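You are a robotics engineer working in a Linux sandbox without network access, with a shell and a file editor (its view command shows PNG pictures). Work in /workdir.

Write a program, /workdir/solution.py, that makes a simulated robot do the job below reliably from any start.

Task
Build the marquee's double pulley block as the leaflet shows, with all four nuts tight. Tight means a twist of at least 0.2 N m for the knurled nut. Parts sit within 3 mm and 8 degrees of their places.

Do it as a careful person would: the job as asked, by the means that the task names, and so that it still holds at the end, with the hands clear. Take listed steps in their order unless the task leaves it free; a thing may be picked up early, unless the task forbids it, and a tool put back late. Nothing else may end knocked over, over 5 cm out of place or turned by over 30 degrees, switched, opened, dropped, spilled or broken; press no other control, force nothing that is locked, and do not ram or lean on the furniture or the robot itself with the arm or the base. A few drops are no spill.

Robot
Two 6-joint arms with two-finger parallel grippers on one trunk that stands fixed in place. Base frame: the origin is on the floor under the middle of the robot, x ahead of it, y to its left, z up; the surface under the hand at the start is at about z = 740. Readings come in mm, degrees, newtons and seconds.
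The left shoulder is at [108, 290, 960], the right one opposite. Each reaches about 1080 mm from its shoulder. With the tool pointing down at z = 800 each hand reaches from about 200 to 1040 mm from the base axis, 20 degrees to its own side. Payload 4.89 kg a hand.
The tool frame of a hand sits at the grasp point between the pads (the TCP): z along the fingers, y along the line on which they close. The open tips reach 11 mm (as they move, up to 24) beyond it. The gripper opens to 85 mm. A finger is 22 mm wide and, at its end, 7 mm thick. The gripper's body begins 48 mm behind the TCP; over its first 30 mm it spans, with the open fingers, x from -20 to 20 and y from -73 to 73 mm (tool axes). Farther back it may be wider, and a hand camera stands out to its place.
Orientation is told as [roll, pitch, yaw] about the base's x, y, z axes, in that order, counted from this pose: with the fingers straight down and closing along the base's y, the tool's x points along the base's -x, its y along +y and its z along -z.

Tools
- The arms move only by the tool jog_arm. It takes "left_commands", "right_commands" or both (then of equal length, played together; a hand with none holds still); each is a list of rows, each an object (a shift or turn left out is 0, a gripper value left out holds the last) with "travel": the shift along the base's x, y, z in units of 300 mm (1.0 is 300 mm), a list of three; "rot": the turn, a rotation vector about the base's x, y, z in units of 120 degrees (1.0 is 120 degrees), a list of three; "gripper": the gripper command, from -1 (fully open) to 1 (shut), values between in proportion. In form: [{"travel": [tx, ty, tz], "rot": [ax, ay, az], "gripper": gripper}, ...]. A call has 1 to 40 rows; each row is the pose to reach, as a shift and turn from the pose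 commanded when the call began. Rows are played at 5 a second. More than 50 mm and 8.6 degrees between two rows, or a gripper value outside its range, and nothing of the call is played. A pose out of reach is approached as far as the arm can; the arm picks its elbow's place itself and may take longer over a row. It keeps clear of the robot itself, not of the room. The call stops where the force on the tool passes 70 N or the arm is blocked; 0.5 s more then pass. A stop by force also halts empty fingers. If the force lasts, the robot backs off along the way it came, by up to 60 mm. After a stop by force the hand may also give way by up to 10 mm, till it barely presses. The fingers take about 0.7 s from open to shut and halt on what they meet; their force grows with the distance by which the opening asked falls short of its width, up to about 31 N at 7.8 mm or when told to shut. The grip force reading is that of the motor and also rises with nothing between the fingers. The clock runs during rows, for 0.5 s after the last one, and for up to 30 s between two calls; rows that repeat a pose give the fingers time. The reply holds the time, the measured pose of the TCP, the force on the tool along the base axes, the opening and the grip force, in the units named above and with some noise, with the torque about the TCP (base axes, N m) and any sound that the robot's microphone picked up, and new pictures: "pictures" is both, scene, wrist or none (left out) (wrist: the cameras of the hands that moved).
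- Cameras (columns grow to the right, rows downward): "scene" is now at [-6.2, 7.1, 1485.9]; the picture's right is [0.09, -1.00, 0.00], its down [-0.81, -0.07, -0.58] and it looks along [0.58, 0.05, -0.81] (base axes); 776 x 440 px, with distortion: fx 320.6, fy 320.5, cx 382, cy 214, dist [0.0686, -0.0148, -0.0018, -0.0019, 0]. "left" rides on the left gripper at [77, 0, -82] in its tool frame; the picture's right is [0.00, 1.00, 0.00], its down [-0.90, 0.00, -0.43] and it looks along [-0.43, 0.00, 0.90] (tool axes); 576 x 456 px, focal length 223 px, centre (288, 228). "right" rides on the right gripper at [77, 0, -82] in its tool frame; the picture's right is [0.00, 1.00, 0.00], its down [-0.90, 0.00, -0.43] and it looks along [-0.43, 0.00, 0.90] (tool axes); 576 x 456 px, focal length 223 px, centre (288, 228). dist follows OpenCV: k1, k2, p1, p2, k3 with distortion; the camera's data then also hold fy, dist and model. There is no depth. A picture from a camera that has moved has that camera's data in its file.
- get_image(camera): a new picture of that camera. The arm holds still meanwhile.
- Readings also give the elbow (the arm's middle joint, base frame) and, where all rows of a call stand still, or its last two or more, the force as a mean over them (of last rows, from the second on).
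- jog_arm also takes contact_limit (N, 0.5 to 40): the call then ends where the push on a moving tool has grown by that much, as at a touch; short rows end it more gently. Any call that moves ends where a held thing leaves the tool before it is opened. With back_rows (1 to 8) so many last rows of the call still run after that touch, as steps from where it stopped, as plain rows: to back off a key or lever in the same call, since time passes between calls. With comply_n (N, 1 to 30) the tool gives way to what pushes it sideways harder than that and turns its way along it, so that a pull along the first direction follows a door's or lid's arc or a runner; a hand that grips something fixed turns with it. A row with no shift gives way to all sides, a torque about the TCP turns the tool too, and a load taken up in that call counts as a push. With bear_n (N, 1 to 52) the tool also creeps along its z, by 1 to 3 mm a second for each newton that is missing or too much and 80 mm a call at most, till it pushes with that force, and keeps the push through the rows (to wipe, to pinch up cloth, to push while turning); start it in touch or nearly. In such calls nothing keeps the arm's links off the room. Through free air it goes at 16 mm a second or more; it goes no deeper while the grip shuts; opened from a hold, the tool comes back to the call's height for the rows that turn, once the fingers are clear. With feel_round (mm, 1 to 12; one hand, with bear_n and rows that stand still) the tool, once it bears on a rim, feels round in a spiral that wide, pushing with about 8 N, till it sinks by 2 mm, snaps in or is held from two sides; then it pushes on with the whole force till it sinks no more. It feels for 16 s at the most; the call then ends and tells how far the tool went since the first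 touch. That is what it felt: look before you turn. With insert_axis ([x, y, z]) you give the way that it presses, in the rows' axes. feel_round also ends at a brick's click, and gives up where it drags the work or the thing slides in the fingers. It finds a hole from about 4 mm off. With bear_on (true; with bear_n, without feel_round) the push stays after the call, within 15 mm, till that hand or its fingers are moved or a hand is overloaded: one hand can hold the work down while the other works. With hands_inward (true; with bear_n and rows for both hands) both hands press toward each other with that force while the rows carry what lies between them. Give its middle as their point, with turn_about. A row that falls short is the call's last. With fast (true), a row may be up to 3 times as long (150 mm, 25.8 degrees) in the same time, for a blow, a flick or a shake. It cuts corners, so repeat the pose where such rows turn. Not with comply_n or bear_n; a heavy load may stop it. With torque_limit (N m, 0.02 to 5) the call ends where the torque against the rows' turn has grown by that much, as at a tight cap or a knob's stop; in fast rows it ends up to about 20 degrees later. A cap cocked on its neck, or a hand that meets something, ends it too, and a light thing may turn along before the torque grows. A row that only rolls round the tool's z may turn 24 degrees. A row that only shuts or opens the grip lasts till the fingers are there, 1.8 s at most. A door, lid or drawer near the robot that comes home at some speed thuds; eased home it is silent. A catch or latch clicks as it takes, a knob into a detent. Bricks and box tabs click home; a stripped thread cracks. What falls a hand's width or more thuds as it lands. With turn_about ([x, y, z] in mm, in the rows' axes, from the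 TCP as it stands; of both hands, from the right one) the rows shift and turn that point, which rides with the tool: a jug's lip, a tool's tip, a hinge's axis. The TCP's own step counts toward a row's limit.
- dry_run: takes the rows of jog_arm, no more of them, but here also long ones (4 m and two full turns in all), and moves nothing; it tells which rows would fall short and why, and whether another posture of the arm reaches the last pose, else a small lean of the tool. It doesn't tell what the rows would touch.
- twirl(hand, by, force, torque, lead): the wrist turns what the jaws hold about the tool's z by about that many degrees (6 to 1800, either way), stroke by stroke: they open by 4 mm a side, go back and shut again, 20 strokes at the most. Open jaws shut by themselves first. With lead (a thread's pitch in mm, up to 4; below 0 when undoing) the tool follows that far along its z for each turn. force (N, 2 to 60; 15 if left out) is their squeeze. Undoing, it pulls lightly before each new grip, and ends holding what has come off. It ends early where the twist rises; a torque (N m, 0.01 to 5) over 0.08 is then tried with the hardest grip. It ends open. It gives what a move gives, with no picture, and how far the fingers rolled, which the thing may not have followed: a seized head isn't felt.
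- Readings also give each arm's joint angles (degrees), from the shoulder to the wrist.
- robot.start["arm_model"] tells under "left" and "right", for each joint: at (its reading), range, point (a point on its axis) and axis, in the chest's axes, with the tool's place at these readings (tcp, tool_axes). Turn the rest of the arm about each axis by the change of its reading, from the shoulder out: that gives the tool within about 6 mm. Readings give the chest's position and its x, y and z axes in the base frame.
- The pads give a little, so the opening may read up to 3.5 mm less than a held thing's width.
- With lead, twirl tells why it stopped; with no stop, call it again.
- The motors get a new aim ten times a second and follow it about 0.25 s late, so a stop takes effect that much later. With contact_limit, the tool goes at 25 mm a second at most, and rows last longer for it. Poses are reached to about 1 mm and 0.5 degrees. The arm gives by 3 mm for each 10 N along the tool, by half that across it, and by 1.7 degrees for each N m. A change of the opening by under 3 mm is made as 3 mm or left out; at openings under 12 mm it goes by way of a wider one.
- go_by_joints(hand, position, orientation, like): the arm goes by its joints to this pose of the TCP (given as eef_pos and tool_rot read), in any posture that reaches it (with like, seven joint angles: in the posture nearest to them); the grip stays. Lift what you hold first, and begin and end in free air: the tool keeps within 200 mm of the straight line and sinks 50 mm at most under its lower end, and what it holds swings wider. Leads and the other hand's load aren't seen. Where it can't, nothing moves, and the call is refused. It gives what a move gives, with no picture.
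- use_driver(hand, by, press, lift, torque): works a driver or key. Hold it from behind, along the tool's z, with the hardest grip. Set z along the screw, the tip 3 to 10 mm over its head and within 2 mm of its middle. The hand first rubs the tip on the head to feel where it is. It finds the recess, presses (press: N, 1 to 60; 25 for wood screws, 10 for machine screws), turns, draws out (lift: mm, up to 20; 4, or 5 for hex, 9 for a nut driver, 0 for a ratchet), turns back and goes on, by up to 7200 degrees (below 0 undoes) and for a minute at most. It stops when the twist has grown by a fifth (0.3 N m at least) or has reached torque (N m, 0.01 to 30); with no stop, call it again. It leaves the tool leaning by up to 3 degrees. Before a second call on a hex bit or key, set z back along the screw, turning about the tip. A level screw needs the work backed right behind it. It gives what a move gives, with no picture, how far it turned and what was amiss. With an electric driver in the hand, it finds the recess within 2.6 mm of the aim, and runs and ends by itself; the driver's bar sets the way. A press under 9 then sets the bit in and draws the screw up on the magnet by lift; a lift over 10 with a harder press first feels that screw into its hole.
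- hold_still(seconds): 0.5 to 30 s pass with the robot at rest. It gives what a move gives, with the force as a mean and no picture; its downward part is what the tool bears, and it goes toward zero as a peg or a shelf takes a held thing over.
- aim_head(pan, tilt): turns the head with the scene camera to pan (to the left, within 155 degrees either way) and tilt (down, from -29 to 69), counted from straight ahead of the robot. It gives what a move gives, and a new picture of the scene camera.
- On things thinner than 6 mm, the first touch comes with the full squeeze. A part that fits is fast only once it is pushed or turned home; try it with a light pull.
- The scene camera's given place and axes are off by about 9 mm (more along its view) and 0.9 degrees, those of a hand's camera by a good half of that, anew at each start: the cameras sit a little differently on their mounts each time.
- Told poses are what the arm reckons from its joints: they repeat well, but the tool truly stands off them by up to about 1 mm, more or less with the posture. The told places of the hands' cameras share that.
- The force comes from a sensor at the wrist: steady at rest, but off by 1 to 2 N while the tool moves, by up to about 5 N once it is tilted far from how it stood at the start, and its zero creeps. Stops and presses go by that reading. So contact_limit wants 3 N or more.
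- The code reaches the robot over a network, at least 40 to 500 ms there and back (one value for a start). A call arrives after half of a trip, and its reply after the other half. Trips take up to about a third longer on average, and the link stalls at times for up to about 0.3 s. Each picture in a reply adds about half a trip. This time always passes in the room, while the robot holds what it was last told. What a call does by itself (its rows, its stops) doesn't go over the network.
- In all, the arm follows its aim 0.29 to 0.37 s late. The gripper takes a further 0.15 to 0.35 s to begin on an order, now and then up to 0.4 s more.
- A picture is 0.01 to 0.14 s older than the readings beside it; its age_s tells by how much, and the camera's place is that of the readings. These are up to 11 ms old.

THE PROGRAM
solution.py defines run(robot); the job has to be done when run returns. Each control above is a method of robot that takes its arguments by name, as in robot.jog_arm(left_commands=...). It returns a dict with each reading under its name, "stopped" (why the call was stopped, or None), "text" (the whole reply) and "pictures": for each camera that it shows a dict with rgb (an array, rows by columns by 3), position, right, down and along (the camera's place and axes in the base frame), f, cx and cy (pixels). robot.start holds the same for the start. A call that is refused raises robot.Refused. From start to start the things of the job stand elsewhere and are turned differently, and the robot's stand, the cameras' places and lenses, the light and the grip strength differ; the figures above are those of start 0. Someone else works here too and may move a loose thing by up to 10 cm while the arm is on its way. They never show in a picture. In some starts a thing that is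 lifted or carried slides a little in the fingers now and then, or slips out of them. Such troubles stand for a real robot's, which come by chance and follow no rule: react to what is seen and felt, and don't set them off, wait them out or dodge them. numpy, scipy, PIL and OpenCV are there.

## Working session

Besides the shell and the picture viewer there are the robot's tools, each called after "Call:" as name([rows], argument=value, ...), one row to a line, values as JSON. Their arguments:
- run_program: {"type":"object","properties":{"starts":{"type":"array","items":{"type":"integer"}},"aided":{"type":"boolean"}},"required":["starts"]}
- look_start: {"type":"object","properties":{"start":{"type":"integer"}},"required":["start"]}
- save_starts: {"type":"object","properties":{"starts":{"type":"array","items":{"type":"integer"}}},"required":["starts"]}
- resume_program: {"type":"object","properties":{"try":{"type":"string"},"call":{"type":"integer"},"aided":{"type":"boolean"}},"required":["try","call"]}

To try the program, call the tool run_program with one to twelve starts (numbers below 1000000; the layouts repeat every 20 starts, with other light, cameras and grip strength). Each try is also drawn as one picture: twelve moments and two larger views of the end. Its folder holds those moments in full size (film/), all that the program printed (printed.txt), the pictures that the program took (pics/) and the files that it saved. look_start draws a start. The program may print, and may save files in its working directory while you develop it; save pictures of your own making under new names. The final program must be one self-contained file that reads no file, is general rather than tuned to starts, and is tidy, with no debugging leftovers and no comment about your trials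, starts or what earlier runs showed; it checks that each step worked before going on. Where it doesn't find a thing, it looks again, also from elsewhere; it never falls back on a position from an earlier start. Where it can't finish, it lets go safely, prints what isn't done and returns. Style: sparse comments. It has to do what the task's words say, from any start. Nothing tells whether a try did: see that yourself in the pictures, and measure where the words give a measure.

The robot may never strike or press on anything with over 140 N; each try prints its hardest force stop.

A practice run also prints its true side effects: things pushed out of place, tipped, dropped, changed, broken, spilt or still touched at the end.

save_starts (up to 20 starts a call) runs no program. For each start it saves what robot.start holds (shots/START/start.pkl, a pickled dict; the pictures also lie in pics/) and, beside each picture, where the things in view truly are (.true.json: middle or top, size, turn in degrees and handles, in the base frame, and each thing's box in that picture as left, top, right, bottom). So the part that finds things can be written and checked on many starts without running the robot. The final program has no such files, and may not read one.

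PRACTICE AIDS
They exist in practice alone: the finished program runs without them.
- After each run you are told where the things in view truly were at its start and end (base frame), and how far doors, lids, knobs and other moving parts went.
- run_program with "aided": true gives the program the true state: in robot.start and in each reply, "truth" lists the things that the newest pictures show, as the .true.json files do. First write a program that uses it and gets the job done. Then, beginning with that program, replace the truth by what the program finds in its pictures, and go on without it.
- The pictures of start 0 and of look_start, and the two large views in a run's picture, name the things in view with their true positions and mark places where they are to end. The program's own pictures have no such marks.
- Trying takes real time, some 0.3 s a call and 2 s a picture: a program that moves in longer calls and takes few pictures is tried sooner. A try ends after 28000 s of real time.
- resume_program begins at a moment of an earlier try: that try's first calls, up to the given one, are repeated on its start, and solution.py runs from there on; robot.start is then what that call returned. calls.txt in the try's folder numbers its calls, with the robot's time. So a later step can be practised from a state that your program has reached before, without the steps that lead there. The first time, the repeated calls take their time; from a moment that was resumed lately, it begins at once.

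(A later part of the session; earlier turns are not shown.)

Call:
run_program(starts=[0,4,6,15,17,1], aided=true)

```text
start 0: the program ran to its end; ended at 65 s after 47 calls; force stops 0; side effects: none; picture: runs/004_start0/film.png
truly, at the start (base frame, mm): bolted cheek middle [673.0, 105.0, 779.0], turned -168.0 degrees; axle sleeve middle [613.0, 302.0, 758.0], turned -6.0 degrees; axle sleeve middle [354.0, 55.0, 758.0], turned -120.0 degrees; large sheave middle [451.0, 120.0, 748.0], turned 79.0 degrees; small sheave middle [409.0, 284.0, 748.0], turned 28.0 degrees; spacer middle [757.0, 289.0, 748.0], turned 45.0 degrees; spacer middle [524.0, 160.0, 748.0], turned 23.0 degrees; large sheave middle [433.0, 405.0, 748.0], turned -89.0 degrees; small sheave middle [368.0, 161.0, 748.0], turned 121.0 degrees; spacer middle [623.0, 230.0, 748.0], turned 153.0 degrees; spacer middle [531.0, 85.0, 748.0], turned 106.0 degrees; eye plate middle [659.0, -202.0, 758.0], turned -93.0 degrees; drilled cheek middle [382.0, -68.0, 746.0], turned -146.0 degrees; knurled nut middle [612.0, -18.0, 747.0], turned -142.0 degrees; knurled nut middle [461.0, -236.0, 747.0], turned -84.0 degrees; knurled nut middle [357.0, -6.0, 747.0], turned 94.0 degrees
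truly, at the end (base frame, mm): bolted cheek middle [673.0, 105.0, 779.0], turned -168.0 degrees; axle sleeve middle [613.0, 302.0, 758.0], turned -6.0 degrees; axle sleeve middle [354.0, 55.0, 758.0], turned -120.0 degrees; large sheave middle [451.0, 120.0, 748.0], turned 79.0 degrees; small sheave middle [409.0, 284.0, 748.0], turned 28.0 degrees; spacer middle [757.0, 289.0, 748.0], turned 45.0 degrees; spacer middle [524.0, 160.0, 748.0], turned 23.0 degrees; large sheave middle [433.0, 405.0, 748.0], turned -89.0 degrees; small sheave middle [368.0, 161.0, 748.0], turned 121.0 degrees; spacer middle [623.0, 230.0, 748.0], turned 153.0 degrees; spacer middle [531.0, 85.0, 748.0], turned 106.0 degrees; eye plate middle [659.0, -202.0, 758.0], turned -93.0 degrees; drilled cheek middle [382.0, -68.0, 746.0], turned -146.0 degrees; knurled nut middle [612.0, -18.0, 747.0], turned -142.0 degrees; knurled nut middle [461.0, -236.0, 747.0], turned -84.0 degrees; knurled nut middle [357.0, -6.0, 747.0], turned 94.0 degrees
ot [0.0, -0.1, -0.1] F [ 0.1  0.1 -1. ] M [-0.01  0.    0.  ] w 85.2 0.0 None
left t 25.3 cmd [673. 105. 870.] err [-0.1 -0.2  0.4] rot [20.0, -0.1, 0.0] F [ 0.2 -0.5 -0.3] M [0.11 0.06 0.02] w 85.2 0.0 None
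left t 27.3 cmd [673. 105. 870.] err [-0.3 -0.2  0.1] rot [-20.1, -0.2, 0.0] F [0.2 0.  0.4] M [ 0.01 -0.01  0.  ] w 85.2 0.0 None
left t 29.1 cmd [633. 105. 870.] err [0.2 0.2 0.6] rot [-0.2, -15.1, 0.2] F [ 0.1  0.  -1. ] M [-0.01 -0.02 -0.01] w 85.2 0.0 None
left t 30.6 cmd [633. 105. 930.] err [ 0.   0.2 -0.4] rot [-0.2, -0.1, 0.1] F [ 0.9 -0.3 -1.1] M [ 0.06  0.13 -0.01] w 85.2 0.1 None
left t 33.6 cmd [ 400.  520. 1020.] err [-0.6 -0.5 -0.1] rot [-0.4, -0.3, 0.0] F [ 0.   0.3 -0.7] M [-0.02 -0.01  0.01] w 85.2 0.1 None
right t 35.8 cmd [ 600. -380.  930.] err [ 0.4  0.7 -0.1] rot [-0.2, 0.1, 0.2] F [-0.3 -0.1 -0.6] M [ 0.   -0.04  0.03] w 85.2 0.0 None
right t 38.3 cmd [ 600. -120.  930.] err [ 0.   0.2 -0.1] rot [-0.2, 0.0, 0.2] F [ 0.3  0.  -0.4] M [-0.03  0.03 -0.01] w 85.2 0.0 None
right t 40.4 cmd [ 380. -120.  930.] err [0.3 0.  0.3] rot [-0.2, -0.1, 0.2] F [ 0.8  0.5 -0.6] M [-0.07  0.11  0.02] w 85.2 0.0 None
right t 42.6 cmd [ 380. -380.  930.] err [-0.3  0.  -0.2] rot [-0.1, 0.1, 0.2] F [ 0.   0.7 -0.6] M [-0.12  0.01  0.  ] w 85.2 0.2 None
right t 44.9 cmd [ 659. -202.  930.] err [ 0.   0.3 -0.4] rot [-0.3, 0.1, 0.2] F [ 0.   0.2 -0.8] M [-0.04 -0.01  0.02] w 85.2 0.1 None
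right t 47.7 cmd [ 659. -202.  840.] err [ 0.   0.  -0.1] rot [0.1, 0.3, 69.8] F [-0.1  0.2  0. ] M [-0.04 -0.01  0.02] w 85.2 0.1 None
right t 52.3 cmd [ 659. -202.  840.] err [0.1 0.1 0. ] rot [-0.1, -0.1, -69.8] F [-0.1  0.3  0.1] M [-0.04  0.01  0.03] w 85.2 0.0 None
right t 55.1 cmd [ 659. -202.  840.] err [0.1 0.1 0.1] rot [-0.1, 0.1, 0.0] F [-0.1  0.6 -0.1] M [-0.09 -0.03  0.01] w 85.2 0.1 None
right t 56.7 cmd [ 659. -202.  840.] err [ 0.4 -0.2  0.3] rot [20.1, 0.0, 0.0] F [0.4 0.8 0.7] M [-0.17  0.01  0.08] w 85.2 0.0 None
right t 58.8 cmd [ 659. -202.  840.] err [ 0.  -0.5  0. ] rot [-20.1, 0.0, -0.1] F [-0.2 -0.1 -1.9] M [-0.1   0.01  0.01] w 85.2 0.1 None
right t 60.6 cmd [ 619. -202.  840.] err [0.  0.2 0. ] rot [0.1, -15.0, -0.1] F [ 0.8  1.8 -0.4] M [-0.26  0.09 -0.06] w 85.2 0.0 None
right t 62.0 cmd [ 619. -202.  930.] err [-0.7 -0.1  0.1] rot [0.1, -0.2, 0.0] F [-0.1  0.3 -0.9] M [-0.08  0.01  0.01] w 85.2 0.1 None
right t 64.5 cmd [ 400. -520. 1020.] err [-0.4  0.4  0.1] rot [0.2, -0.2, 0.0] F [ 0.   0.2 -0.3] M [-0.06  0.02  0.  ] w 85.2 0.1 None

start 4: the program ran to its end; ended at 66 s after 47 calls; force stops 0; side effects: none; picture: runs/004_start4/film.png
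truly, at the start (base frame, mm): bolted cheek middle [587.0, -9.0, 779.0], turned -86.0 degrees; axle sleeve middle [761.0, 219.0, 758.0], turned 95.0 degrees; axle sleeve middle [473.0, 348.0, 758.0], turned -6.0 degrees; large sheave middle [676.0, 115.0, 748.0], turned -112.0 degrees; small sheave middle [535.0, 221.0, 748.0], turned -138.0 degrees; spacer middle [360.0, 67.0, 748.0], turned -40.0 degrees; spacer middle [409.0, 73.0, 748.0], turned -113.0 degrees; large sheave middle [714.0, 10.0, 748.0], turned 9.0 degrees; small sheave middle [458.0, 243.0, 748.0], turned -75.0 degrees; spacer middle [504.0, -26.0, 748.0], turned -4.0 degrees; spacer middle [693.0, -96.0, 748.0], turned -154.0 degrees; eye plate middle [544.0, -265.0, 758.0], turned -108.0 degrees; drilled cheek middle [393.0, -168.0, 749.0], turned 25.0 degrees; knurled nut middle [394.0, -64.0, 747.0], turned -124.0 degrees; knurled nut middle [449.0, -36.0, 747.0], turned -66.0 degrees; knurled nut middle [357.0, -363.0, 747.0], turned 90.0 degrees
truly, at the end (base frame, mm): bolted cheek middle [587.0, -9.0, 779.0], turned -86.0 degrees; axle sleeve middle [761.0, 219.0, 758.0], turned 95.0 degrees; axle sleeve middle [473.0, 348.0, 758.0], turned -6.0 degrees; large sheave middle [676.0, 115.0, 748.0], turned -112.0 degrees; small sheave middle [535.0, 221.0, 748.0], turned -138.0 degrees; spacer middle [360.0, 67.0, 748.0], turned -40.0 degrees; spacer middle [409.0, 73.0, 748.0], turned -113.0 degrees; large sheave middle [714.0, 10.0, 748.0], turned 9.0 degrees; small sheave middle [458.0, 243.0, 748.0], turned -75.0 degrees; spacer middle [504.0, -26.0, 748.0], turned -4.0 degrees; spacer middle [693.0, -96.0, 748.0], turned -154.0 degrees; eye plate middle [544.0, -265.0, 758.0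], turned -108.0 degrees; drilled cheek middle [393.0, -168.0, 749.0], turned 25.0 degrees; knurled nut middle [394.0, -64.0, 747.0], turned -124.0 degrees; knurled nut middle [449.0, -36.0, 747.0], turned -66.0 degrees; knurled nut middle [357.0, -363.0, 747.0], turned 90.0 degrees
rr [ 0.  -0.6  0.2] rot [0.0, -0.2, -0.1] F [ 0.4 -0.7  0.8] M [0.07 0.05 0.  ] w 85.3 0.0 None
left t 26.3 cmd [587.  -9. 870.] err [ 0.  -0.4  0.3] rot [19.9, 0.1, -0.1] F [-0.2 -0.3  0.2] M [ 0.02 -0.03 -0.02] w 85.3 0.1 None
left t 28.4 cmd [587.  -9. 870.] err [ 0.1 -0.1  0.2] rot [-20.2, 0.0, 0.0] F [-0.3  1.3  0. ] M [-0.19 -0.03  0.01] w 85.3 0.1 None
left t 30.4 cmd [547.  -9. 870.] err [-0.1  0.2  0.4] rot [0.0, -15.0, 0.1] F [ 0.1 -0.8  0.5] M [0.11 0.03 0.03] w 85.3 0.1 None
left t 31.8 cmd [547.  -9. 930.] err [-0.1  0.4 -0.2] rot [-0.3, -0.3, 0.1] F [-0.6 -0.3 -0.1] M [ 0.01 -0.08  0.  ] w 85.3 0.1 None
left t 35.0 cmd [ 400.  520. 1020.] err [ 0.   0.3 -0.1] rot [-0.2, 0.0, 0.1] F [ 0.5 -0.6  0.4] M [0.09 0.09 0.  ] w 85.3 0.0 None
right t 37.1 cmd [ 600. -380.  930.] err [-0.1  0.1 -0.3] rot [0.0, 0.0, 0.0] F [-1.4 -0.3  0.8] M [ 0.05 -0.21  0.01] w 85.3 0.1 None
right t 39.5 cmd [ 600. -120.  930.] err [0.1 0.2 0.7] rot [0.0, 0.0, 0.0] F [-0.5 -0.7  0.9] M [ 0.09 -0.07  0.01] w 85.3 0.0 None
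right t 41.7 cmd [ 380. -120.  930.] err [ 0.  -0.4 -0.4] rot [0.0, -0.1, 0.0] F [0.2 0.  0.5] M [0.02 0.03 0.  ] w 85.3 0.0 None
right t 44.0 cmd [ 380. -380.  930.] err [-0.1  0.3  0. ] rot [0.1, 0.0, 0.0] F [-0.1  0.1  0.7] M [-0.01  0.    0.  ] w 85.3 0.0 None
right t 46.0 cmd [ 544. -265.  930.] err [-0.3  0.8  0. ] rot [-0.1, 0.2, 0.0] F [-0.3 -0.2  0.5] M [ 0.02 -0.07  0.01] w 85.3 0.1 None
right t 48.8 cmd [ 544. -265.  840.] err [-0.2  0.7  0.4] rot [-0.2, 0.0, 70.0] F [ 0.  -0.1  0.9] M [0.02 0.   0.01] w 85.3 0.0 None
right t 53.6 cmd [ 544. -265.  840.] err [-0.3  0.6  0.4] rot [0.0, -0.1, -70.0] F [0.1 0.2 1.3] M [-0.01  0.01  0.02] w 85.3 0.0 None
right t 56.5 cmd [ 544. -265.  840.] err [-0.4  0.7  0.4] rot [0.0, -0.1, -0.1] F [0.  0.  0.6] M [-0.01 -0.01  0.02] w 85.3 0.0 None
right t 58.3 cmd [ 544. -265.  840.] err [-0.2  0.3  0.3] rot [20.1, 0.1, -0.1] F [ 0.2 -0.6  0.8] M [0.07 0.01 0.02] w 85.3 0.1 None
right t 60.5 cmd [ 544. -265.  840.] err [ 0.1 -0.4 -0.4] rot [-19.8, 0.1, -0.3] F [-1.  0.  0.] M [-0.02 -0.1   0.06] w 85.3 0.0 None
right t 62.4 cmd [ 504. -265.  840.] err [-0.2 -0.3 -0.1] rot [0.1, -15.0, 0.0] F [ 0.2 -0.5  0.2] M [0.08 0.06 0.04] w 85.3 0.1 None
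right t 64.1 cmd [ 504. -265.  930.] err [-0.4  0.1  0. ] rot [0.1, -0.1, 0.1] F [-1.   0.   0.6] M [ 0.01 -0.13  0.  ] w 85.3 0.0 None
right t 66.3 cmd [ 400. -520. 1020.] err [0.6 0.4 0.3] rot [0.2, -0.1, 0.1] F [-0.1  0.3  0.5] M [-0.07  0.01  0.01] w 85.3 0.0 None

start 6: the program ran to its end; ended at 69 s after 47 calls; force stops 0; side effects: none; picture: runs/004_start6/film.png
truly, at the start (base frame, mm): bolted cheek middle [555.0, -43.0, 779.0], turned 4.0 degrees; axle sleeve middle [429.0, 284.0, 758.0], turned 167.0 degrees; axle sleeve middle [341.0, -54.0, 758.0], turned -4.0 degrees; large sheave middle [537.0, 289.0, 748.0], turned 89.0 degrees; small sheave middle [539.0, 385.0, 748.0], turned 178.0 degrees; spacer middle [299.0, 107.0, 748.0], turned -131.0 degrees; spacer middle [529.0, -177.0, 748.0], turned 39.0 degrees; large sheave middle [533.0, 81.0, 748.0], turned -55.0 degrees; small sheave middle [562.0, 157.0, 748.0], turned 95.0 degrees; spacer middle [360.0, 214.0, 748.0], turned 133.0 degrees; spacer middle [413.0, 112.0, 748.0], turned -14.0 degrees; eye plate middle [570.0, -334.0, 758.0], turned -112.0 degrees; drilled cheek middle [332.0, -189.0, 755.0], turned 107.0 degrees; knurled nut middle [340.0, 30.0, 747.0], turned -66.0 degrees; knurled nut middle [337.0, -423.0, 747.0], turned -170.0 degrees; knurled nut middle [355.0, -157.0, 747.0], turned 147.0 degrees
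truly, at the end (base frame, mm): bolted cheek middle [555.0, -43.0, 779.0], turned 4.0 degrees; axle sleeve middle [429.0, 284.0, 758.0], turned 167.0 degrees; axle sleeve middle [341.0, -54.0, 758.0], turned -4.0 degrees; large sheave middle [537.0, 289.0, 748.0], turned 89.0 degrees; small sheave middle [539.0, 385.0, 748.0], turned 178.0 degrees; spacer middle [299.0, 107.0, 748.0], turned -131.0 degrees; spacer middle [529.0, -177.0, 748.0], turned 39.0 degrees; large sheave middle [533.0, 81.0, 748.0], turned -55.0 degrees; small sheave middle [562.0, 157.0, 748.0], turned 95.0 degrees; spacer middle [360.0, 214.0, 748.0], turned 133.0 degrees; spacer middle [413.0, 112.0, 748.0], turned -14.0 degrees; eye plate middle [570.0, -334.0, 758.0], turned -112.0 degrees; drilled cheek middle [332.0, -189.0, 755.0], turned 107.0 degrees; knurled nut middle [340.0, 30.0, 747.0], turned -66.0 degrees; knurled nut middle [337.0, -423.0, 747.0], turned -170.0 degrees; knurled nut middle [355.0, -157.0, 747.0], turned 147.0 degrees
 0. ] rot [-0.1, -0.1, -0.2] F [-0.1  0.   0.1] M [-0.01  0.   -0.01] w 85.3 0.0 None
left t 27.5 cmd [555. -43. 870.] err [-0.3  0.4  0.1] rot [20.1, 0.0, -0.2] F [ 0.8  0.8 -1.1] M [-0.07  0.08  0.05] w 85.3 0.0 None
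left t 29.8 cmd [555. -43. 870.] err [-0.2 -0.4  0. ] rot [-20.0, 0.0, -0.1] F [-0.5 -0.2  0.9] M [ 0.1  -0.03  0.  ] w 85.3 0.1 None
left t 31.8 cmd [515. -43. 870.] err [-0.2 -0.1  0.9] rot [-0.1, -15.0, -0.2] F [0.6 0.4 1.1] M [-0.06  0.13 -0.02] w 85.3 0.1 None
left t 33.3 cmd [515. -43. 930.] err [ 0.  -0.2  0.4] rot [0.1, -0.1, -0.1] F [-0.2  0.3 -0.1] M [-0.06 -0.01 -0.03] w 85.3 0.0 None
left t 36.9 cmd [ 400.  520. 1020.] err [-0.6 -0.7 -0.6] rot [-0.1, -0.2, -0.1] F [-0.4  0.1  0.5] M [ 0.   -0.07  0.  ] w 85.3 0.2 None
right t 39.1 cmd [ 600. -380.  930.] err [ 0.   0.2 -0.7] rot [0.0, 0.0, 0.1] F [ 0.  -0.1  0.5] M [ 0.01 -0.01 -0.01] w 85.3 0.1 None
right t 41.6 cmd [ 600. -120.  930.] err [-0.2  0.  -0.1] rot [0.0, 0.0, 0.0] F [ 0.2 -0.1  0.2] M [0.02 0.03 0.  ] w 85.3 0.1 None
right t 43.8 cmd [ 380. -120.  930.] err [0.  0.2 0.1] rot [0.0, -0.1, 0.0] F [ 1.  -0.6  0.3] M [0.09 0.15 0.  ] w 85.3 0.0 None
right t 46.3 cmd [ 380. -380.  930.] err [-0.6  0.6 -0.5] rot [0.1, 0.0, 0.1] F [ 0.8  0.5 -0.3] M [-0.08  0.14 -0.01] w 85.3 0.1 None
right t 48.5 cmd [ 570. -334.  930.] err [-0.4  0.3  0. ] rot [0.0, 0.1, 0.1] F [0.3 0.6 0.6] M [-0.1   0.04 -0.01] w 85.3 0.1 None
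right t 51.3 cmd [ 570. -334.  840.] err [ 0.2  0.3 -0.5] rot [0.1, 0.0, 70.1] F [ 0.1 -0.2  0.9] M [0.04 0.02 0.01] w 85.3 0.2 None
right t 56.1 cmd [ 570. -334.  840.] err [ 0.1  0.4 -0.3] rot [-0.1, 0.0, -69.9] F [ 0.1 -0.1  0.8] M [0.01 0.02 0.  ] w 85.3 0.0 None
right t 59.2 cmd [ 570. -334.  840.] err [ 0.1  0.4 -0.2] rot [0.0, -0.1, -0.2] F [0.2 0.1 0.4] M [-0.01  0.03  0.  ] w 85.3 0.0 None
right t 61.1 cmd [ 570. -334.  840.] err [-0.3 -0.3  0.1] rot [19.9, 0.0, -0.2] F [1.2 0.1 0.9] M [-0.03  0.16  0.04] w 85.3 0.1 None
right t 63.3 cmd [ 570. -334.  840.] err [-0.2  0.2  0.2] rot [-20.1, -0.3, -0.3] F [ 0.   0.5 -0.9] M [-0.13  0.02  0.01] w 85.3 0.1 None
right t 65.3 cmd [ 530. -334.  840.] err [-0.7 -0.3  0. ] rot [0.0, -14.9, 0.0] F [0.7 0.2 0.1] M [-0.03  0.13 -0.01] w 85.3 0.0 None
right t 67.0 cmd [ 530. -334.  930.] err [-0.6 -0.6  0.5] rot [0.2, -0.3, 0.0] F [ 0.  -0.3 -0.4] M [ 0.05  0.   -0.01] w 85.3 0.1 None
right t 69.0 cmd [ 400. -520. 1020.] err [-0.3  0.   0. ] rot [0.1, -0.2, 0.0] F [ 0.3 -0.1 -0.8] M [ 0.01  0.05 -0.02] w 85.3 0.0 None

start 15: the program ran to its end; ended at 62 s after 47 calls; force stops 0; side effects: none; picture: runs/004_start15/film.png
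truly, at the start (base frame, mm): bolted cheek middle [628.0, 204.0, 779.0], turned 159.0 degrees; axle sleeve middle [479.0, 217.0, 758.0], turned -179.0 degrees; axle sleeve middle [461.0, 328.0, 758.0], turned 130.0 degrees; large sheave middle [751.0, 378.0, 748.0], turned 145.0 degrees; small sheave middle [532.0, 357.0, 748.0], turned -67.0 degrees; spacer middle [513.0, -74.0, 748.0], turned 154.0 degrees; spacer middle [667.0, 91.0, 748.0], turned -84.0 degrees; large sheave middle [427.0, 239.0, 748.0], turned -178.0 degrees; small sheave middle [527.0, 75.0, 748.0], turned -6.0 degrees; spacer middle [486.0, -26.0, 748.0], turned -177.0 degrees; spacer middle [557.0, -208.0, 749.0], turned 9.0 degrees; eye plate middle [714.0, -246.0, 758.0], turned -107.0 degrees; drilled cheek middle [549.0, -181.0, 759.0], turned -178.0 degrees; knurled nut middle [690.0, -19.0, 747.0], turned -116.0 degrees; knurled nut middle [526.0, -327.0, 747.0], turned -162.0 degrees; knurled nut middle [451.0, 134.0, 747.0], turned 88.0 degrees
truly, at the end (base frame, mm): bolted cheek middle [628.0, 204.0, 779.0], turned 159.0 degrees; axle sleeve middle [479.0, 217.0, 758.0], turned -179.0 degrees; axle sleeve middle [461.0, 328.0, 758.0], turned 130.0 degrees; large sheave middle [751.0, 378.0, 748.0], turned 145.0 degrees; small sheave middle [532.0, 357.0, 748.0], turned -67.0 degrees; spacer middle [513.0, -74.0, 748.0], turned 154.0 degrees; spacer middle [667.0, 91.0, 748.0], turned -84.0 degrees; large sheave middle [427.0, 239.0, 748.0], turned -178.0 degrees; small sheave middle [527.0, 75.0, 748.0], turned -6.0 degrees; spacer middle [486.0, -26.0, 748.0], turned -177.0 degrees; spacer middle [557.0, -208.0, 749.0], turned 9.0 degrees; eye plate middle [714.0, -246.0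, 758.0], turned -107.0 degrees; drilled cheek middle [549.0, -181.0, 759.0], turned -178.0 degrees; knurled nut middle [690.0, -19.0, 747.0], turned -116.0 degrees; knurled nut middle [526.0, -327.0, 747.0], turned -162.0 degrees; knurled nut middle [451.0, 134.0, 747.0], turned 88.0 degrees
.0, 0.1] F [-0.6  0.2 -0.2] M [-0.04 -0.08 -0.01] w 85.1 0.1 None
left t 24.6 cmd [628. 204. 870.] err [ 0.3 -0.2  0.2] rot [19.9, 0.0, 0.0] F [ 1.4  0.1 -2.1] M [0.1  0.2  0.06] w 85.1 0.0 None
left t 26.5 cmd [628. 204. 870.] err [-0.2 -0.2  0. ] rot [-20.0, -0.1, -0.1] F [-1.6 -0.2  0.6] M [ 0.03 -0.22  0.06] w 85.1 0.1 None
left t 28.3 cmd [588. 204. 870.] err [ 0.1 -0.4 -0.1] rot [-0.1, -15.0, -0.3] F [ 0.1 -0.6 -0.9] M [ 0.1  -0.05  0.03] w 85.1 0.1 None
left t 29.5 cmd [588. 204. 930.] err [ 0.  -0.5 -0.2] rot [-0.1, -0.2, 0.1] F [ 0.   0.2 -0.1] M [-0.03  0.   -0.04] w 85.1 0.0 None
left t 31.8 cmd [ 400.  520. 1020.] err [-0.3 -1.3  0.2] rot [-0.2, -0.2, 0.1] F [ 0.1  0.1 -0.1] M [ 0.01 -0.01 -0.01] w 85.1 0.2 None
right t 33.9 cmd [ 600. -380.  930.] err [-0.3 -0.5 -0.9] rot [0.0, 0.0, 0.1] F [-0.2  0.1  0.1] M [-0.01 -0.03 -0.01] w 85.1 0.1 None
right t 36.0 cmd [ 600. -120.  930.] err [-0.6 -0.2 -0.4] rot [0.0, 0.0, 0.0] F [0.1 0.1 0. ] M [0.   0.01 0.  ] w 85.1 0.1 None
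right t 38.0 cmd [ 380. -120.  930.] err [-0.1 -0.3  0. ] rot [0.1, -0.1, 0.0] F [ 0.  -0.1  0.2] M [ 0.02  0.02 -0.02] w 85.1 0.0 None
right t 40.2 cmd [ 380. -380.  930.] err [ 0.1 -0.4 -0.6] rot [0.2, -0.1, 0.0] F [-0.2  0.4  0.3] M [-0.05 -0.02 -0.01] w 85.1 0.0 None
right t 42.6 cmd [ 714. -246.  930.] err [ 0.   0.2 -0.5] rot [0.0, 0.2, 0.0] F [-0.3 -0.1  0.1] M [ 0.02 -0.04 -0.01] w 85.1 0.1 None
right t 45.2 cmd [ 714. -246.  840.] err [-0.4 -0.2 -0.1] rot [-0.2, -0.1, 69.9] F [0.2 0.3 0.7] M [-0.03  0.03  0.02] w 85.1 0.0 None
right t 49.8 cmd [ 714. -246.  840.] err [ 0.  -0.2  0. ] rot [-0.1, -0.3, -69.8] F [-0.1 -0.1  0.2] M [ 0.02 -0.01 -0.01] w 85.1 0.0 None
right t 52.5 cmd [ 714. -246.  840.] err [-0.3 -0.1  0. ] rot [0.0, -0.3, -0.1] F [-0.5  0.2 -0.1] M [-0.02 -0.08  0.  ] w 85.1 0.0 None
right t 54.1 cmd [ 714. -246.  840.] err [-0.1 -0.4  0. ] rot [19.8, -0.3, -0.1] F [-0.4  0.3  0.9] M [-0.08 -0.05 -0.01] w 85.1 0.0 None
right t 56.1 cmd [ 714. -246.  840.] err [ 0.1 -0.2 -0.1] rot [-20.0, 0.1, 0.2] F [ 0.4  0.5 -1.3] M [-0.1   0.03 -0.03] w 85.1 0.0 None
right t 57.9 cmd [ 674. -246.  840.] err [-0.3  0.   0. ] rot [0.0, -15.2, 0.0] F [-0.1  0.4 -0.8] M [-0.05 -0.05 -0.01] w 85.1 0.1 None
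right t 59.2 cmd [ 674. -246.  930.] err [-0.8 -0.1 -0.1] rot [0.1, -0.2, 0.0] F [-0.5  0.3  0.1] M [-0.05 -0.07  0.  ] w 85.1 0.0 None
right t 61.7 cmd [ 400. -520. 1020.] err [-0.1  0.1 -0.5] rot [0.2, -0.4, 0.0] F [ 0.1  0.4 -0.3] M [-0.07  0.02  0.  ] w 85.1 0.1 None

start 17: the program ran to its end; ended at 82 s after 47 calls; force stops 0; side effects: none; picture: runs/004_start17/film.png
truly, at the start (base frame, mm): bolted cheek middle [701.0, 47.0, 779.0], turned -32.0 degrees; axle sleeve middle [413.0, -73.0, 758.0], turned 58.0 degrees; axle sleeve middle [622.0, 431.0, 758.0], turned 173.0 degrees; large sheave middle [705.0, 364.0, 748.0], turned 33.0 degrees; small sheave middle [471.0, 221.0, 748.0], turned 158.0 degrees; spacer middle [707.0, 260.0, 748.0], turned -159.0 degrees; spacer middle [458.0, 287.0, 748.0], turned 169.0 degrees; large sheave middle [634.0, 207.0, 748.0], turned 40.0 degrees; small sheave middle [474.0, 103.0, 748.0], turned -50.0 degrees; spacer middle [542.0, 139.0, 748.0], turned -89.0 degrees; spacer middle [427.0, -236.0, 748.0], turned 1.0 degrees; eye plate middle [731.0, -226.0, 758.0], turned -81.0 degrees; drilled cheek middle [542.0, -100.0, 756.0], turned 180.0 degrees; knurled nut middle [492.0, -169.0, 747.0], turned 151.0 degrees; knurled nut middle [394.0, -31.0, 747.0], turned 104.0 degrees; knurled nut middle [414.0, -379.0, 747.0], turned 152.0 degrees
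truly, at the end (base frame, mm): bolted cheek middle [701.0, 47.0, 779.0], turned -32.0 degrees; axle sleeve middle [413.0, -73.0, 758.0], turned 58.0 degrees; axle sleeve middle [622.0, 431.0, 758.0], turned 173.0 degrees; large sheave middle [705.0, 364.0, 748.0], turned 33.0 degrees; small sheave middle [471.0, 221.0, 748.0], turned 158.0 degrees; spacer middle [707.0, 260.0, 748.0], turned -159.0 degrees; spacer middle [458.0, 287.0, 748.0], turned 169.0 degrees; large sheave middle [634.0, 207.0, 748.0], turned 40.0 degrees; small sheave middle [474.0, 103.0, 748.0], turned -50.0 degrees; spacer middle [542.0, 139.0, 748.0], turned -89.0 degrees; spacer middle [427.0, -236.0, 748.0], turned 1.0 degrees; eye plate middle [731.0, -226.0, 758.0], turned -81.0 degrees; drilled cheek middle [542.0, -100.0, 756.0], turned 180.0 degrees; knurled nut middle [492.0, -169.0, 747.0], turned 151.0 degrees; knurled nut middle [394.0, -31.0, 747.0], turned 104.0 degrees; knurled nut middle [414.0, -379.0, 747.0], turned 152.0 degrees
1] rot [0.1, 0.1, 0.0] F [-0.8 -1.1 -0.2] M [ 0.15 -0.11  0.  ] w 85.2 0.1 None
left t 31.8 cmd [701.  47. 870.] err [ 0.2 -0.3  0.3] rot [19.9, -0.1, 0.0] F [ 0.1  0.1 -1.1] M [ 0.    0.03 -0.01] w 85.2 0.0 None
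left t 34.5 cmd [701.  47. 870.] err [-0.2  0.4  0.6] rot [-19.9, -0.1, 0.1] F [ 0.2 -1.4 -0.5] M [0.19 0.02 0.01] w 85.2 0.0 None
left t 37.1 cmd [661.  47. 870.] err [0.4 0.  0.6] rot [0.0, -15.1, 0.2] F [ 0.2 -0.2 -0.8] M [ 0.06 -0.01  0.02] w 85.2 0.2 None
left t 39.0 cmd [661.  47. 930.] err [-0.1 -0.3 -0.7] rot [0.0, -0.1, 0.1] F [-0.6 -0.4 -0.3] M [ 0.05 -0.08 -0.01] w 85.2 0.1 None
left t 42.6 cmd [ 400.  520. 1020.] err [-0.5 -0.5  0.3] rot [-0.1, -0.1, 0.1] F [-0.5 -0.6 -0.6] M [ 0.11 -0.08 -0.01] w 85.2 0.0 None
right t 45.1 cmd [ 600. -380.  930.] err [-0.1  0.1 -0.5] rot [0.0, 0.0, 0.1] F [ 0.4  0.  -0.4] M [-0.03  0.05  0.02] w 85.2 0.0 None
right t 48.1 cmd [ 600. -120.  930.] err [-0.3 -0.2  0. ] rot [0.0, 0.0, 0.1] F [ 0.6 -0.3 -0.3] M [0.05 0.08 0.  ] w 85.2 0.0 None
right t 50.8 cmd [ 380. -120.  930.] err [-0.4 -0.2 -0.6] rot [0.1, -0.1, 0.1] F [ 0.3 -0.4 -0.3] M [0.04 0.04 0.03] w 85.2 0.1 None
right t 53.8 cmd [ 380. -380.  930.] err [-0.5 -0.4  0.2] rot [0.1, -0.1, 0.1] F [ 0.1  0.4 -0.3] M [-0.05  0.02  0.  ] w 85.2 0.1 None
right t 57.2 cmd [ 731. -226.  930.] err [-0.4 -0.4 -0.4] rot [0.0, 0.1, 0.1] F [ 0.  -0.2 -0.7] M [ 0.   -0.02  0.02] w 85.2 0.0 None
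right t 60.2 cmd [ 731. -226.  840.] err [-0.1 -0.3 -0.2] rot [0.2, 0.1, 70.0] F [0.  0.1 0.1] M [-0.04 -0.01  0.03] w 85.2 0.0 None
right t 65.5 cmd [ 731. -226.  840.] err [-0.1 -0.4 -0.1] rot [-0.2, 0.0, -69.8] F [ 0.4 -0.3 -0.3] M [0.03 0.05 0.  ] w 85.2 0.1 None
right t 69.1 cmd [ 731. -226.  840.] err [ 0.  -0.4  0.1] rot [-0.1, -0.1, 0.0] F [0.  0.1 0.2] M [-0.04  0.    0.  ] w 85.2 0.0 None
right t 71.5 cmd [ 731. -226.  840.] err [0.5 0.  0.7] rot [19.7, -0.1, 0.0] F [ 0.3  0.6 -0.2] M [-0.12  0.06  0.01] w 85.2 0.0 None
right t 74.2 cmd [ 731. -226.  840.] err [ 0.1 -0.7 -0.4] rot [-19.9, 0.1, -0.2] F [ 0.5 -0.6 -0.9] M [ 0.06  0.04 -0.03] w 85.2 0.1 None
right t 76.8 cmd [ 691. -226.  840.] err [-0.3 -0.3 -0.1] rot [-0.2, -15.0, -0.1] F [-0.3  0.1 -0.9] M [ 0.   -0.05 -0.02] w 85.2 0.0 None
right t 79.0 cmd [ 691. -226.  930.] err [-0.4  0.   0.1] rot [0.0, -0.2, -0.1] F [ 0.2  0.1 -0.3] M [-0.01  0.03 -0.02] w 85.2 0.0 None
right t 81.8 cmd [ 400. -520. 1020.] err [ 0.   0.4 -0.2] rot [0.1, -0.4, -0.1] F [ 0.  -0.4 -0.2] M [ 0.03  0.03 -0.01] w 85.2 0.0 None

start 1: the program ran to its end; ended at 80 s after 47 calls; force stops 0; side effects: none; picture: runs/004_start1/film.png
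truly, at the start (base frame, mm): bolted cheek middle [646.0, 46.0, 779.0], turned -180.0 degrees; axle sleeve middle [550.0, 279.0, 758.0], turned 17.0 degrees; axle sleeve middle [407.0, 19.0, 758.0], turned -106.0 degrees; large sheave middle [550.0, 144.0, 748.0], turned 118.0 degrees; small sheave middle [607.0, -67.0, 748.0], turned -122.0 degrees; spacer middle [684.0, 151.0, 748.0], turned -102.0 degrees; spacer middle [467.0, -298.0, 748.0], turned -165.0 degrees; large sheave middle [491.0, 39.0, 748.0], turned -166.0 degrees; small sheave middle [466.0, 172.0, 748.0], turned -121.0 degrees; spacer middle [505.0, -220.0, 748.0], turned 166.0 degrees; spacer middle [449.0, -241.0, 748.0], turned 37.0 degrees; eye plate middle [727.0, -295.0, 758.0], turned -94.0 degrees; drilled cheek middle [502.0, -106.0, 746.0], turned 8.0 degrees; knurled nut middle [456.0, -368.0, 747.0], turned -144.0 degrees; knurled nut middle [729.0, -26.0, 747.0], turned -119.0 degrees; knurled nut middle [355.0, -146.0, 747.0], turned -89.0 degrees
truly, at the end (base frame, mm): bolted cheek middle [646.0, 46.0, 779.0], turned -180.0 degrees; axle sleeve middle [550.0, 279.0, 758.0], turned 17.0 degrees; axle sleeve middle [407.0, 19.0, 758.0], turned -106.0 degrees; large sheave middle [550.0, 144.0, 748.0], turned 118.0 degrees; small sheave middle [607.0, -67.0, 748.0], turned -122.0 degrees; spacer middle [684.0, 151.0, 748.0], turned -102.0 degrees; spacer middle [467.0, -298.0, 748.0], turned -165.0 degrees; large sheave middle [491.0, 39.0, 748.0], turned -166.0 degrees; small sheave middle [466.0, 172.0, 748.0], turned -121.0 degrees; spacer middle [505.0, -220.0, 748.0], turned 166.0 degrees; spacer middle [449.0, -241.0, 748.0], turned 37.0 degrees; eye plate middle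 [727.0, -295.0, 758.0], turned -94.0 degrees; drilled cheek middle [502.0, -106.0, 746.0], turned 8.0 degrees; knurled nut middle [456.0, -368.0, 747.0], turned -144.0 degrees; knurled nut middle [729.0, -26.0, 747.0], turned -119.0 degrees; knurled nut middle [355.0, -146.0, 747.0], turned -89.0 degrees
 0.4 -0.3  0.2] rot [0.1, 0.0, -0.2] F [-0.1  0.6  0.4] M [-0.08  0.    0.01] w 85.0 0.0 None
left t 32.2 cmd [646.  46. 870.] err [ 0.1 -0.7  0.2] rot [20.1, -0.2, -0.1] F [-1.4  0.1 -0.2] M [-0.03 -0.14 -0.09] w 85.0 0.0 None
left t 34.8 cmd [646.  46. 870.] err [-0.1 -0.5  0.2] rot [-19.9, 0.2, -0.2] F [0.7 0.1 0. ] M [-0.03  0.08  0.  ] w 85.0 0.0 None
left t 37.3 cmd [606.  46. 870.] err [-0.2 -0.1 -0.2] rot [0.0, -15.2, 0.1] F [ 0.7 -0.9  0.1] M [0.11 0.09 0.04] w 85.0 0.1 None
left t 39.2 cmd [606.  46. 930.] err [-0.2  0.2 -0.5] rot [0.0, -0.2, 0.0] F [ 0.2 -0.1 -0.1] M [0.   0.04 0.  ] w 85.0 0.1 None
left t 42.4 cmd [ 400.  520. 1020.] err [-0.2 -0.4 -0.7] rot [-0.1, -0.3, 0.0] F [-0.3 -1.  -0.3] M [ 0.13 -0.02  0.  ] w 85.0 0.1 None
right t 44.8 cmd [ 600. -380.  930.] err [ 0.  -0.5 -0.6] rot [0.0, 0.1, 0.1] F [ 1.2 -0.3  0.1] M [0.05 0.18 0.01] w 85.0 0.0 None
right t 47.8 cmd [ 600. -120.  930.] err [ 0.2  0.  -0.1] rot [-0.1, 0.0, 0.1] F [ 0.5 -0.4  0.2] M [ 0.05  0.07 -0.01] w 85.0 0.1 None
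right t 50.5 cmd [ 380. -120.  930.] err [-0.1 -0.2  0.1] rot [0.0, 0.0, 0.0] F [ 0.4 -0.4  0.3] M [ 0.07  0.07 -0.01] w 85.0 0.1 None
right t 53.5 cmd [ 380. -380.  930.] err [-0.6 -0.6 -0.4] rot [0.1, 0.0, 0.1] F [ 0.3 -0.2  0.3] M [0.05 0.07 0.  ] w 85.0 0.1 None
right t 56.5 cmd [ 727. -295.  930.] err [-0.7 -0.3 -0.3] rot [-0.1, 0.2, 0.1] F [0.4 0.  0.5] M [ 0.    0.06 -0.01] w 85.0 0.0 None
right t 59.5 cmd [ 727. -295.  840.] err [ 0.4 -0.6 -0.3] rot [0.2, 0.1, 70.0] F [ 0.4 -0.1  0.7] M [0.01 0.07 0.  ] w 85.0 0.0 None
right t 64.8 cmd [ 727. -295.  840.] err [ 0.  -0.5  0.2] rot [0.0, 0.1, -70.1] F [ 1.  -0.6  0.4] M [0.09 0.16 0.  ] w 85.0 0.1 None
right t 68.2 cmd [ 727. -295.  840.] err [ 0.2 -0.3  0.4] rot [0.2, 0.1, 0.0] F [ 0.8 -0.1  0.7] M [0.01 0.14 0.01] w 85.0 0.0 None
right t 70.4 cmd [ 727. -295.  840.] err [ 0.  -0.2  0.1] rot [20.0, 0.1, -0.1] F [ 0.3 -1.2  1.4] M [ 0.1   0.03 -0.01] w 85.0 0.1 None
right t 73.1 cmd [ 727. -295.  840.] err [-0.2 -0.5  0.1] rot [-19.9, 0.0, -0.1] F [ 0.9  1.1 -1.1] M [-0.2   0.16 -0.02] w 85.0 0.0 None
right t 75.6 cmd [ 687. -295.  840.] err [-0.1 -0.4  0.4] rot [0.1, -14.8, 0.1] F [ 0.6  0.4 -0.7] M [-0.02  0.08 -0.02] w 85.0 0.0 None
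right t 77.6 cmd [ 687. -295.  930.] err [-0.6  0.  -0.1] rot [-0.2, -0.1, 0.1] F [0.6 0.4 0. ] M [-0.05  0.08 -0.03] w 85.0 0.2 None
right t 80.2 cmd [ 400. -520. 1020.] err [-0.1  0.1 -0.8] rot [0.0, -0.3, 0.1] F [ 0.5 -0.3  0.7] M [0.03 0.09 0.  ] w 85.0 0.0 None
```

```bash
cd /workdir; python3 - <<'E'
import pickle,glob,numpy as np
from dev import *
np.set_printoptions(suppress=True,precision=2,linewidth=200)
for st in (17,6):
  for n in ('left','right'):
    for t in 's0 s1 s2 s3 c0 c1 c2 c3 c4 c5'.split():
        d=pickle.load(open(f'runs/004_start{st}/x_{n}_{t}.pkl','rb'));c=d['r']['pictures'][n]
        A=np.array([c['right'],c['down'],c['along']]).T
        R=A@Rot.from_euler('xyz',[-25.48,0,90],degrees=True).as_matrix().T
        print(st,n,t,R.T@(c['position']-d['p']),'world',c['position']-d['p']-R@[76.8,0,-81.5],Rot.from_matrix(R@d['R'].T).as_rotvec(degrees=True),d['p'])
E
```

```text
17 left s0 [ 76.93   0.1  -81.29] world [-0.12  0.1  -0.22] [ 0.03  0.01 -0.03] [600.  379.6 929.9]
17 left s1 [ 77.08  -0.13 -82.01] world [-0.29 -0.12  0.52] [-0.11 -0.01 -0.01] [599.9 120.1 929.6]
17 left s2 [ 76.42  -0.05 -81.27] world [ 0.37 -0.04 -0.22] [-0.02  0.12 -0.01] [379.8 120.6 930.2]
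17 left s3 [ 77.11  -0.01 -81.38] world [-0.32 -0.01 -0.11] [ 0.11  0.11 -0.02] [380.1 380.1 930.1]
17 left c0 [ 76.31   0.05 -81.6 ] world [0.11 0.48 0.1 ] [ 0.04  0.03 -0.1 ] [701.3  46.5 869.9]
17 left c1 [ 77.32   0.08 -81.36] world [-0.09  0.51 -0.15] [-0.01  0.07  0.04] [701.1  46.4 870.1]
17 left c2 [ 76.76   0.36 -81.36] world [ 0.05  0.38 -0.15] [ 0.03  0.01 -0.09] [701.1  46.4 870.1]
17 left c3 [ 76.84   0.51 -81.24] world [-0.04  0.55 -0.07] [ 0.01  0.06 -0.  ] [701.2  46.7 870.3]
17 left c4 [ 76.7    0.06 -81.02] world [ 0.11 -0.12 -0.47] [-0.03  0.06  0.03] [700.8  47.4 870.6]
17 left c5 [ 77.36   0.12 -81.41] world [-0.51  0.11 -0.24] [-0.02  0.09 -0.06] [661.4  47.  870.6]
17 right s0 [ 77.12  -1.1  -81.28] world [-0.32 -1.11 -0.21] [ 0.06  0.01 -0.02] [ 599.9 -379.9  929.5]
17 right s1 [ 77.09  -0.81 -81.32] world [-0.29 -0.8  -0.18] [ 0.09  0.06 -0.05] [ 599.7 -120.2  930. ]
17 right s2 [ 76.69  -0.91 -81.52] world [ 0.11 -0.92  0.02] [-0.02  0.16 -0.04] [ 379.6 -120.2  929.4]
17 right s3 [ 76.53  -0.76 -81.18] world [ 0.27 -0.75 -0.33] [-0.04  0.12 -0.06] [ 379.5 -380.4  930.2]
17 right c0 [ 77.92  -0.39 -81.56] world [-0.03 -1.18  0.06] [ 0.01  0.05 -0.07] [ 730.9 -226.3  839.8]
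17 right c1 [ 75.79  -0.38 -81.65] world [-0.01 -1.08  0.15] [ 0.    0.1  -0.02] [ 730.9 -226.4  839.9]
17 right c2 [ 76.81  -1.18 -81.28] world [-0.01 -1.18 -0.2 ] [-0.03  0.11 -0.07] [ 731.  -226.4  840.1]
17 right c3 [ 77.09  -1.38 -81.83] world [-0.3  -1.41 -0.16] [ 0.01  0.05 -0.07] [ 731.5 -226.   840.7]
17 right c4 [ 77.07  -0.76 -81.02] world [-0.28 -0.88 -0.19] [-0.05  0.11 -0.  ] [ 731.1 -226.7  839.6]
17 right c5 [ 77.05  -1.06 -81.44] world [-0.23 -1.07 -0.12] [ 0.03  0.1  -0.03] [ 690.7 -226.3  839.9]
6 left s0 [ 76.91   0.17 -81.49] world [-0.11  0.17 -0.02] [ 0.16 -0.06 -0.02] [599.7 380.2 929.8]
6 left s1 [ 76.99   0.21 -81.31] world [-0.19  0.2  -0.19] [ 0.05 -0.01  0.  ] [599.7 119.7 930. ]
6 left s2 [ 76.96  -0.23 -81.74] world [-0.17 -0.23  0.23] [ 0.06 -0.03 -0.03] [379.5 120.  930. ]
6 left s3 [ 76.95   0.28 -81.53] world [-0.16  0.27  0.04] [ 0.16 -0.   -0.02] [379.7 379.5 929.9]
6 left c0 [ 77.03   0.2  -81.91] world [-0.28 -0.16  0.41] [ 0.07 -0.05 -0.04] [555.  -43.1 869.7]
6 left c1 [ 76.87  -0.35 -81.29] world [-0.35 -0.06 -0.2 ] [ 0.07 -0.05  0.04] [555.1 -43.2 869.9]
6 left c2 [ 77.25   0.01 -81.74] world [-0.45  0.01  0.24] [ 0.11 -0.08 -0.02] [555.2 -43.3 870. ]
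6 left c3 [ 77.17   0.02 -81.96] world [-0.38 -0.14  0.44] [ 0.07 -0.03  0.02] [554.7 -42.6 870.1]
6 left c4 [ 76.93   0.11 -81.63] world [-0.12  0.16  0.08] [ 0.09 -0.08  0.03] [554.8 -43.4 870. ]
6 left c5 [ 77.1   -0.12 -81.5 ] world [-0.28 -0.12 -0.08] [ 0.04 -0.04 -0.05] [514.8 -43.1 870.9]
6 right s0 [ 76.14   0.99 -81.76] world [0.66 1.   0.26] [ 0.1  -0.04 -0.06] [ 600.  -379.8  929.3]
6 right s1 [ 76.45   0.95 -81.45] world [ 0.36  0.97 -0.05] [ 0.09 -0.04  0.02] [ 599.8 -120.   929.9]
6 right s2 [ 76.42   0.69 -81.28] world [ 0.38  0.69 -0.22] [0.12 0.04 0.02] [ 380.  -119.8  930.1]
6 right s3 [ 76.1    0.61 -81.59] world [0.7  0.61 0.09] [ 0.04 -0.07 -0.09] [ 379.4 -379.4  929.5]
6 right c0 [ 75.77  -0.22 -81.59] world [0.56 0.88 0.09] [ 0.12 -0.09 -0.09] [ 570.2 -333.7  839.5]
6 right c1 [ 77.53   0.93 -81.36] world [ 0.64  1.   -0.13] [ 0.06 -0.07 -0.02] [ 570.1 -333.6  839.7]
6 right c2 [ 76.25   0.83 -81.35] world [ 0.55  0.83 -0.16] [ 0.07 -0.01 -0.08] [ 570.1 -333.6  839.8]
6 right c3 [ 76.19   1.03 -81.16] world [0.62 1.09 0.02] [ 0.11 -0.01 -0.02] [ 569.7 -334.3  840.1]
6 right c4 [ 76.04   1.07 -81.9 ] world [0.76 1.14 0.03] [ 0.11 -0.01  0.  ] [ 569.8 -333.8  840.2]
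6 right c5 [ 76.2    0.89 -81.31] world [ 0.62  0.9  -0.03] [ 0.09 -0.05  0.  ] [ 529.3 -334.3  840. ]
```

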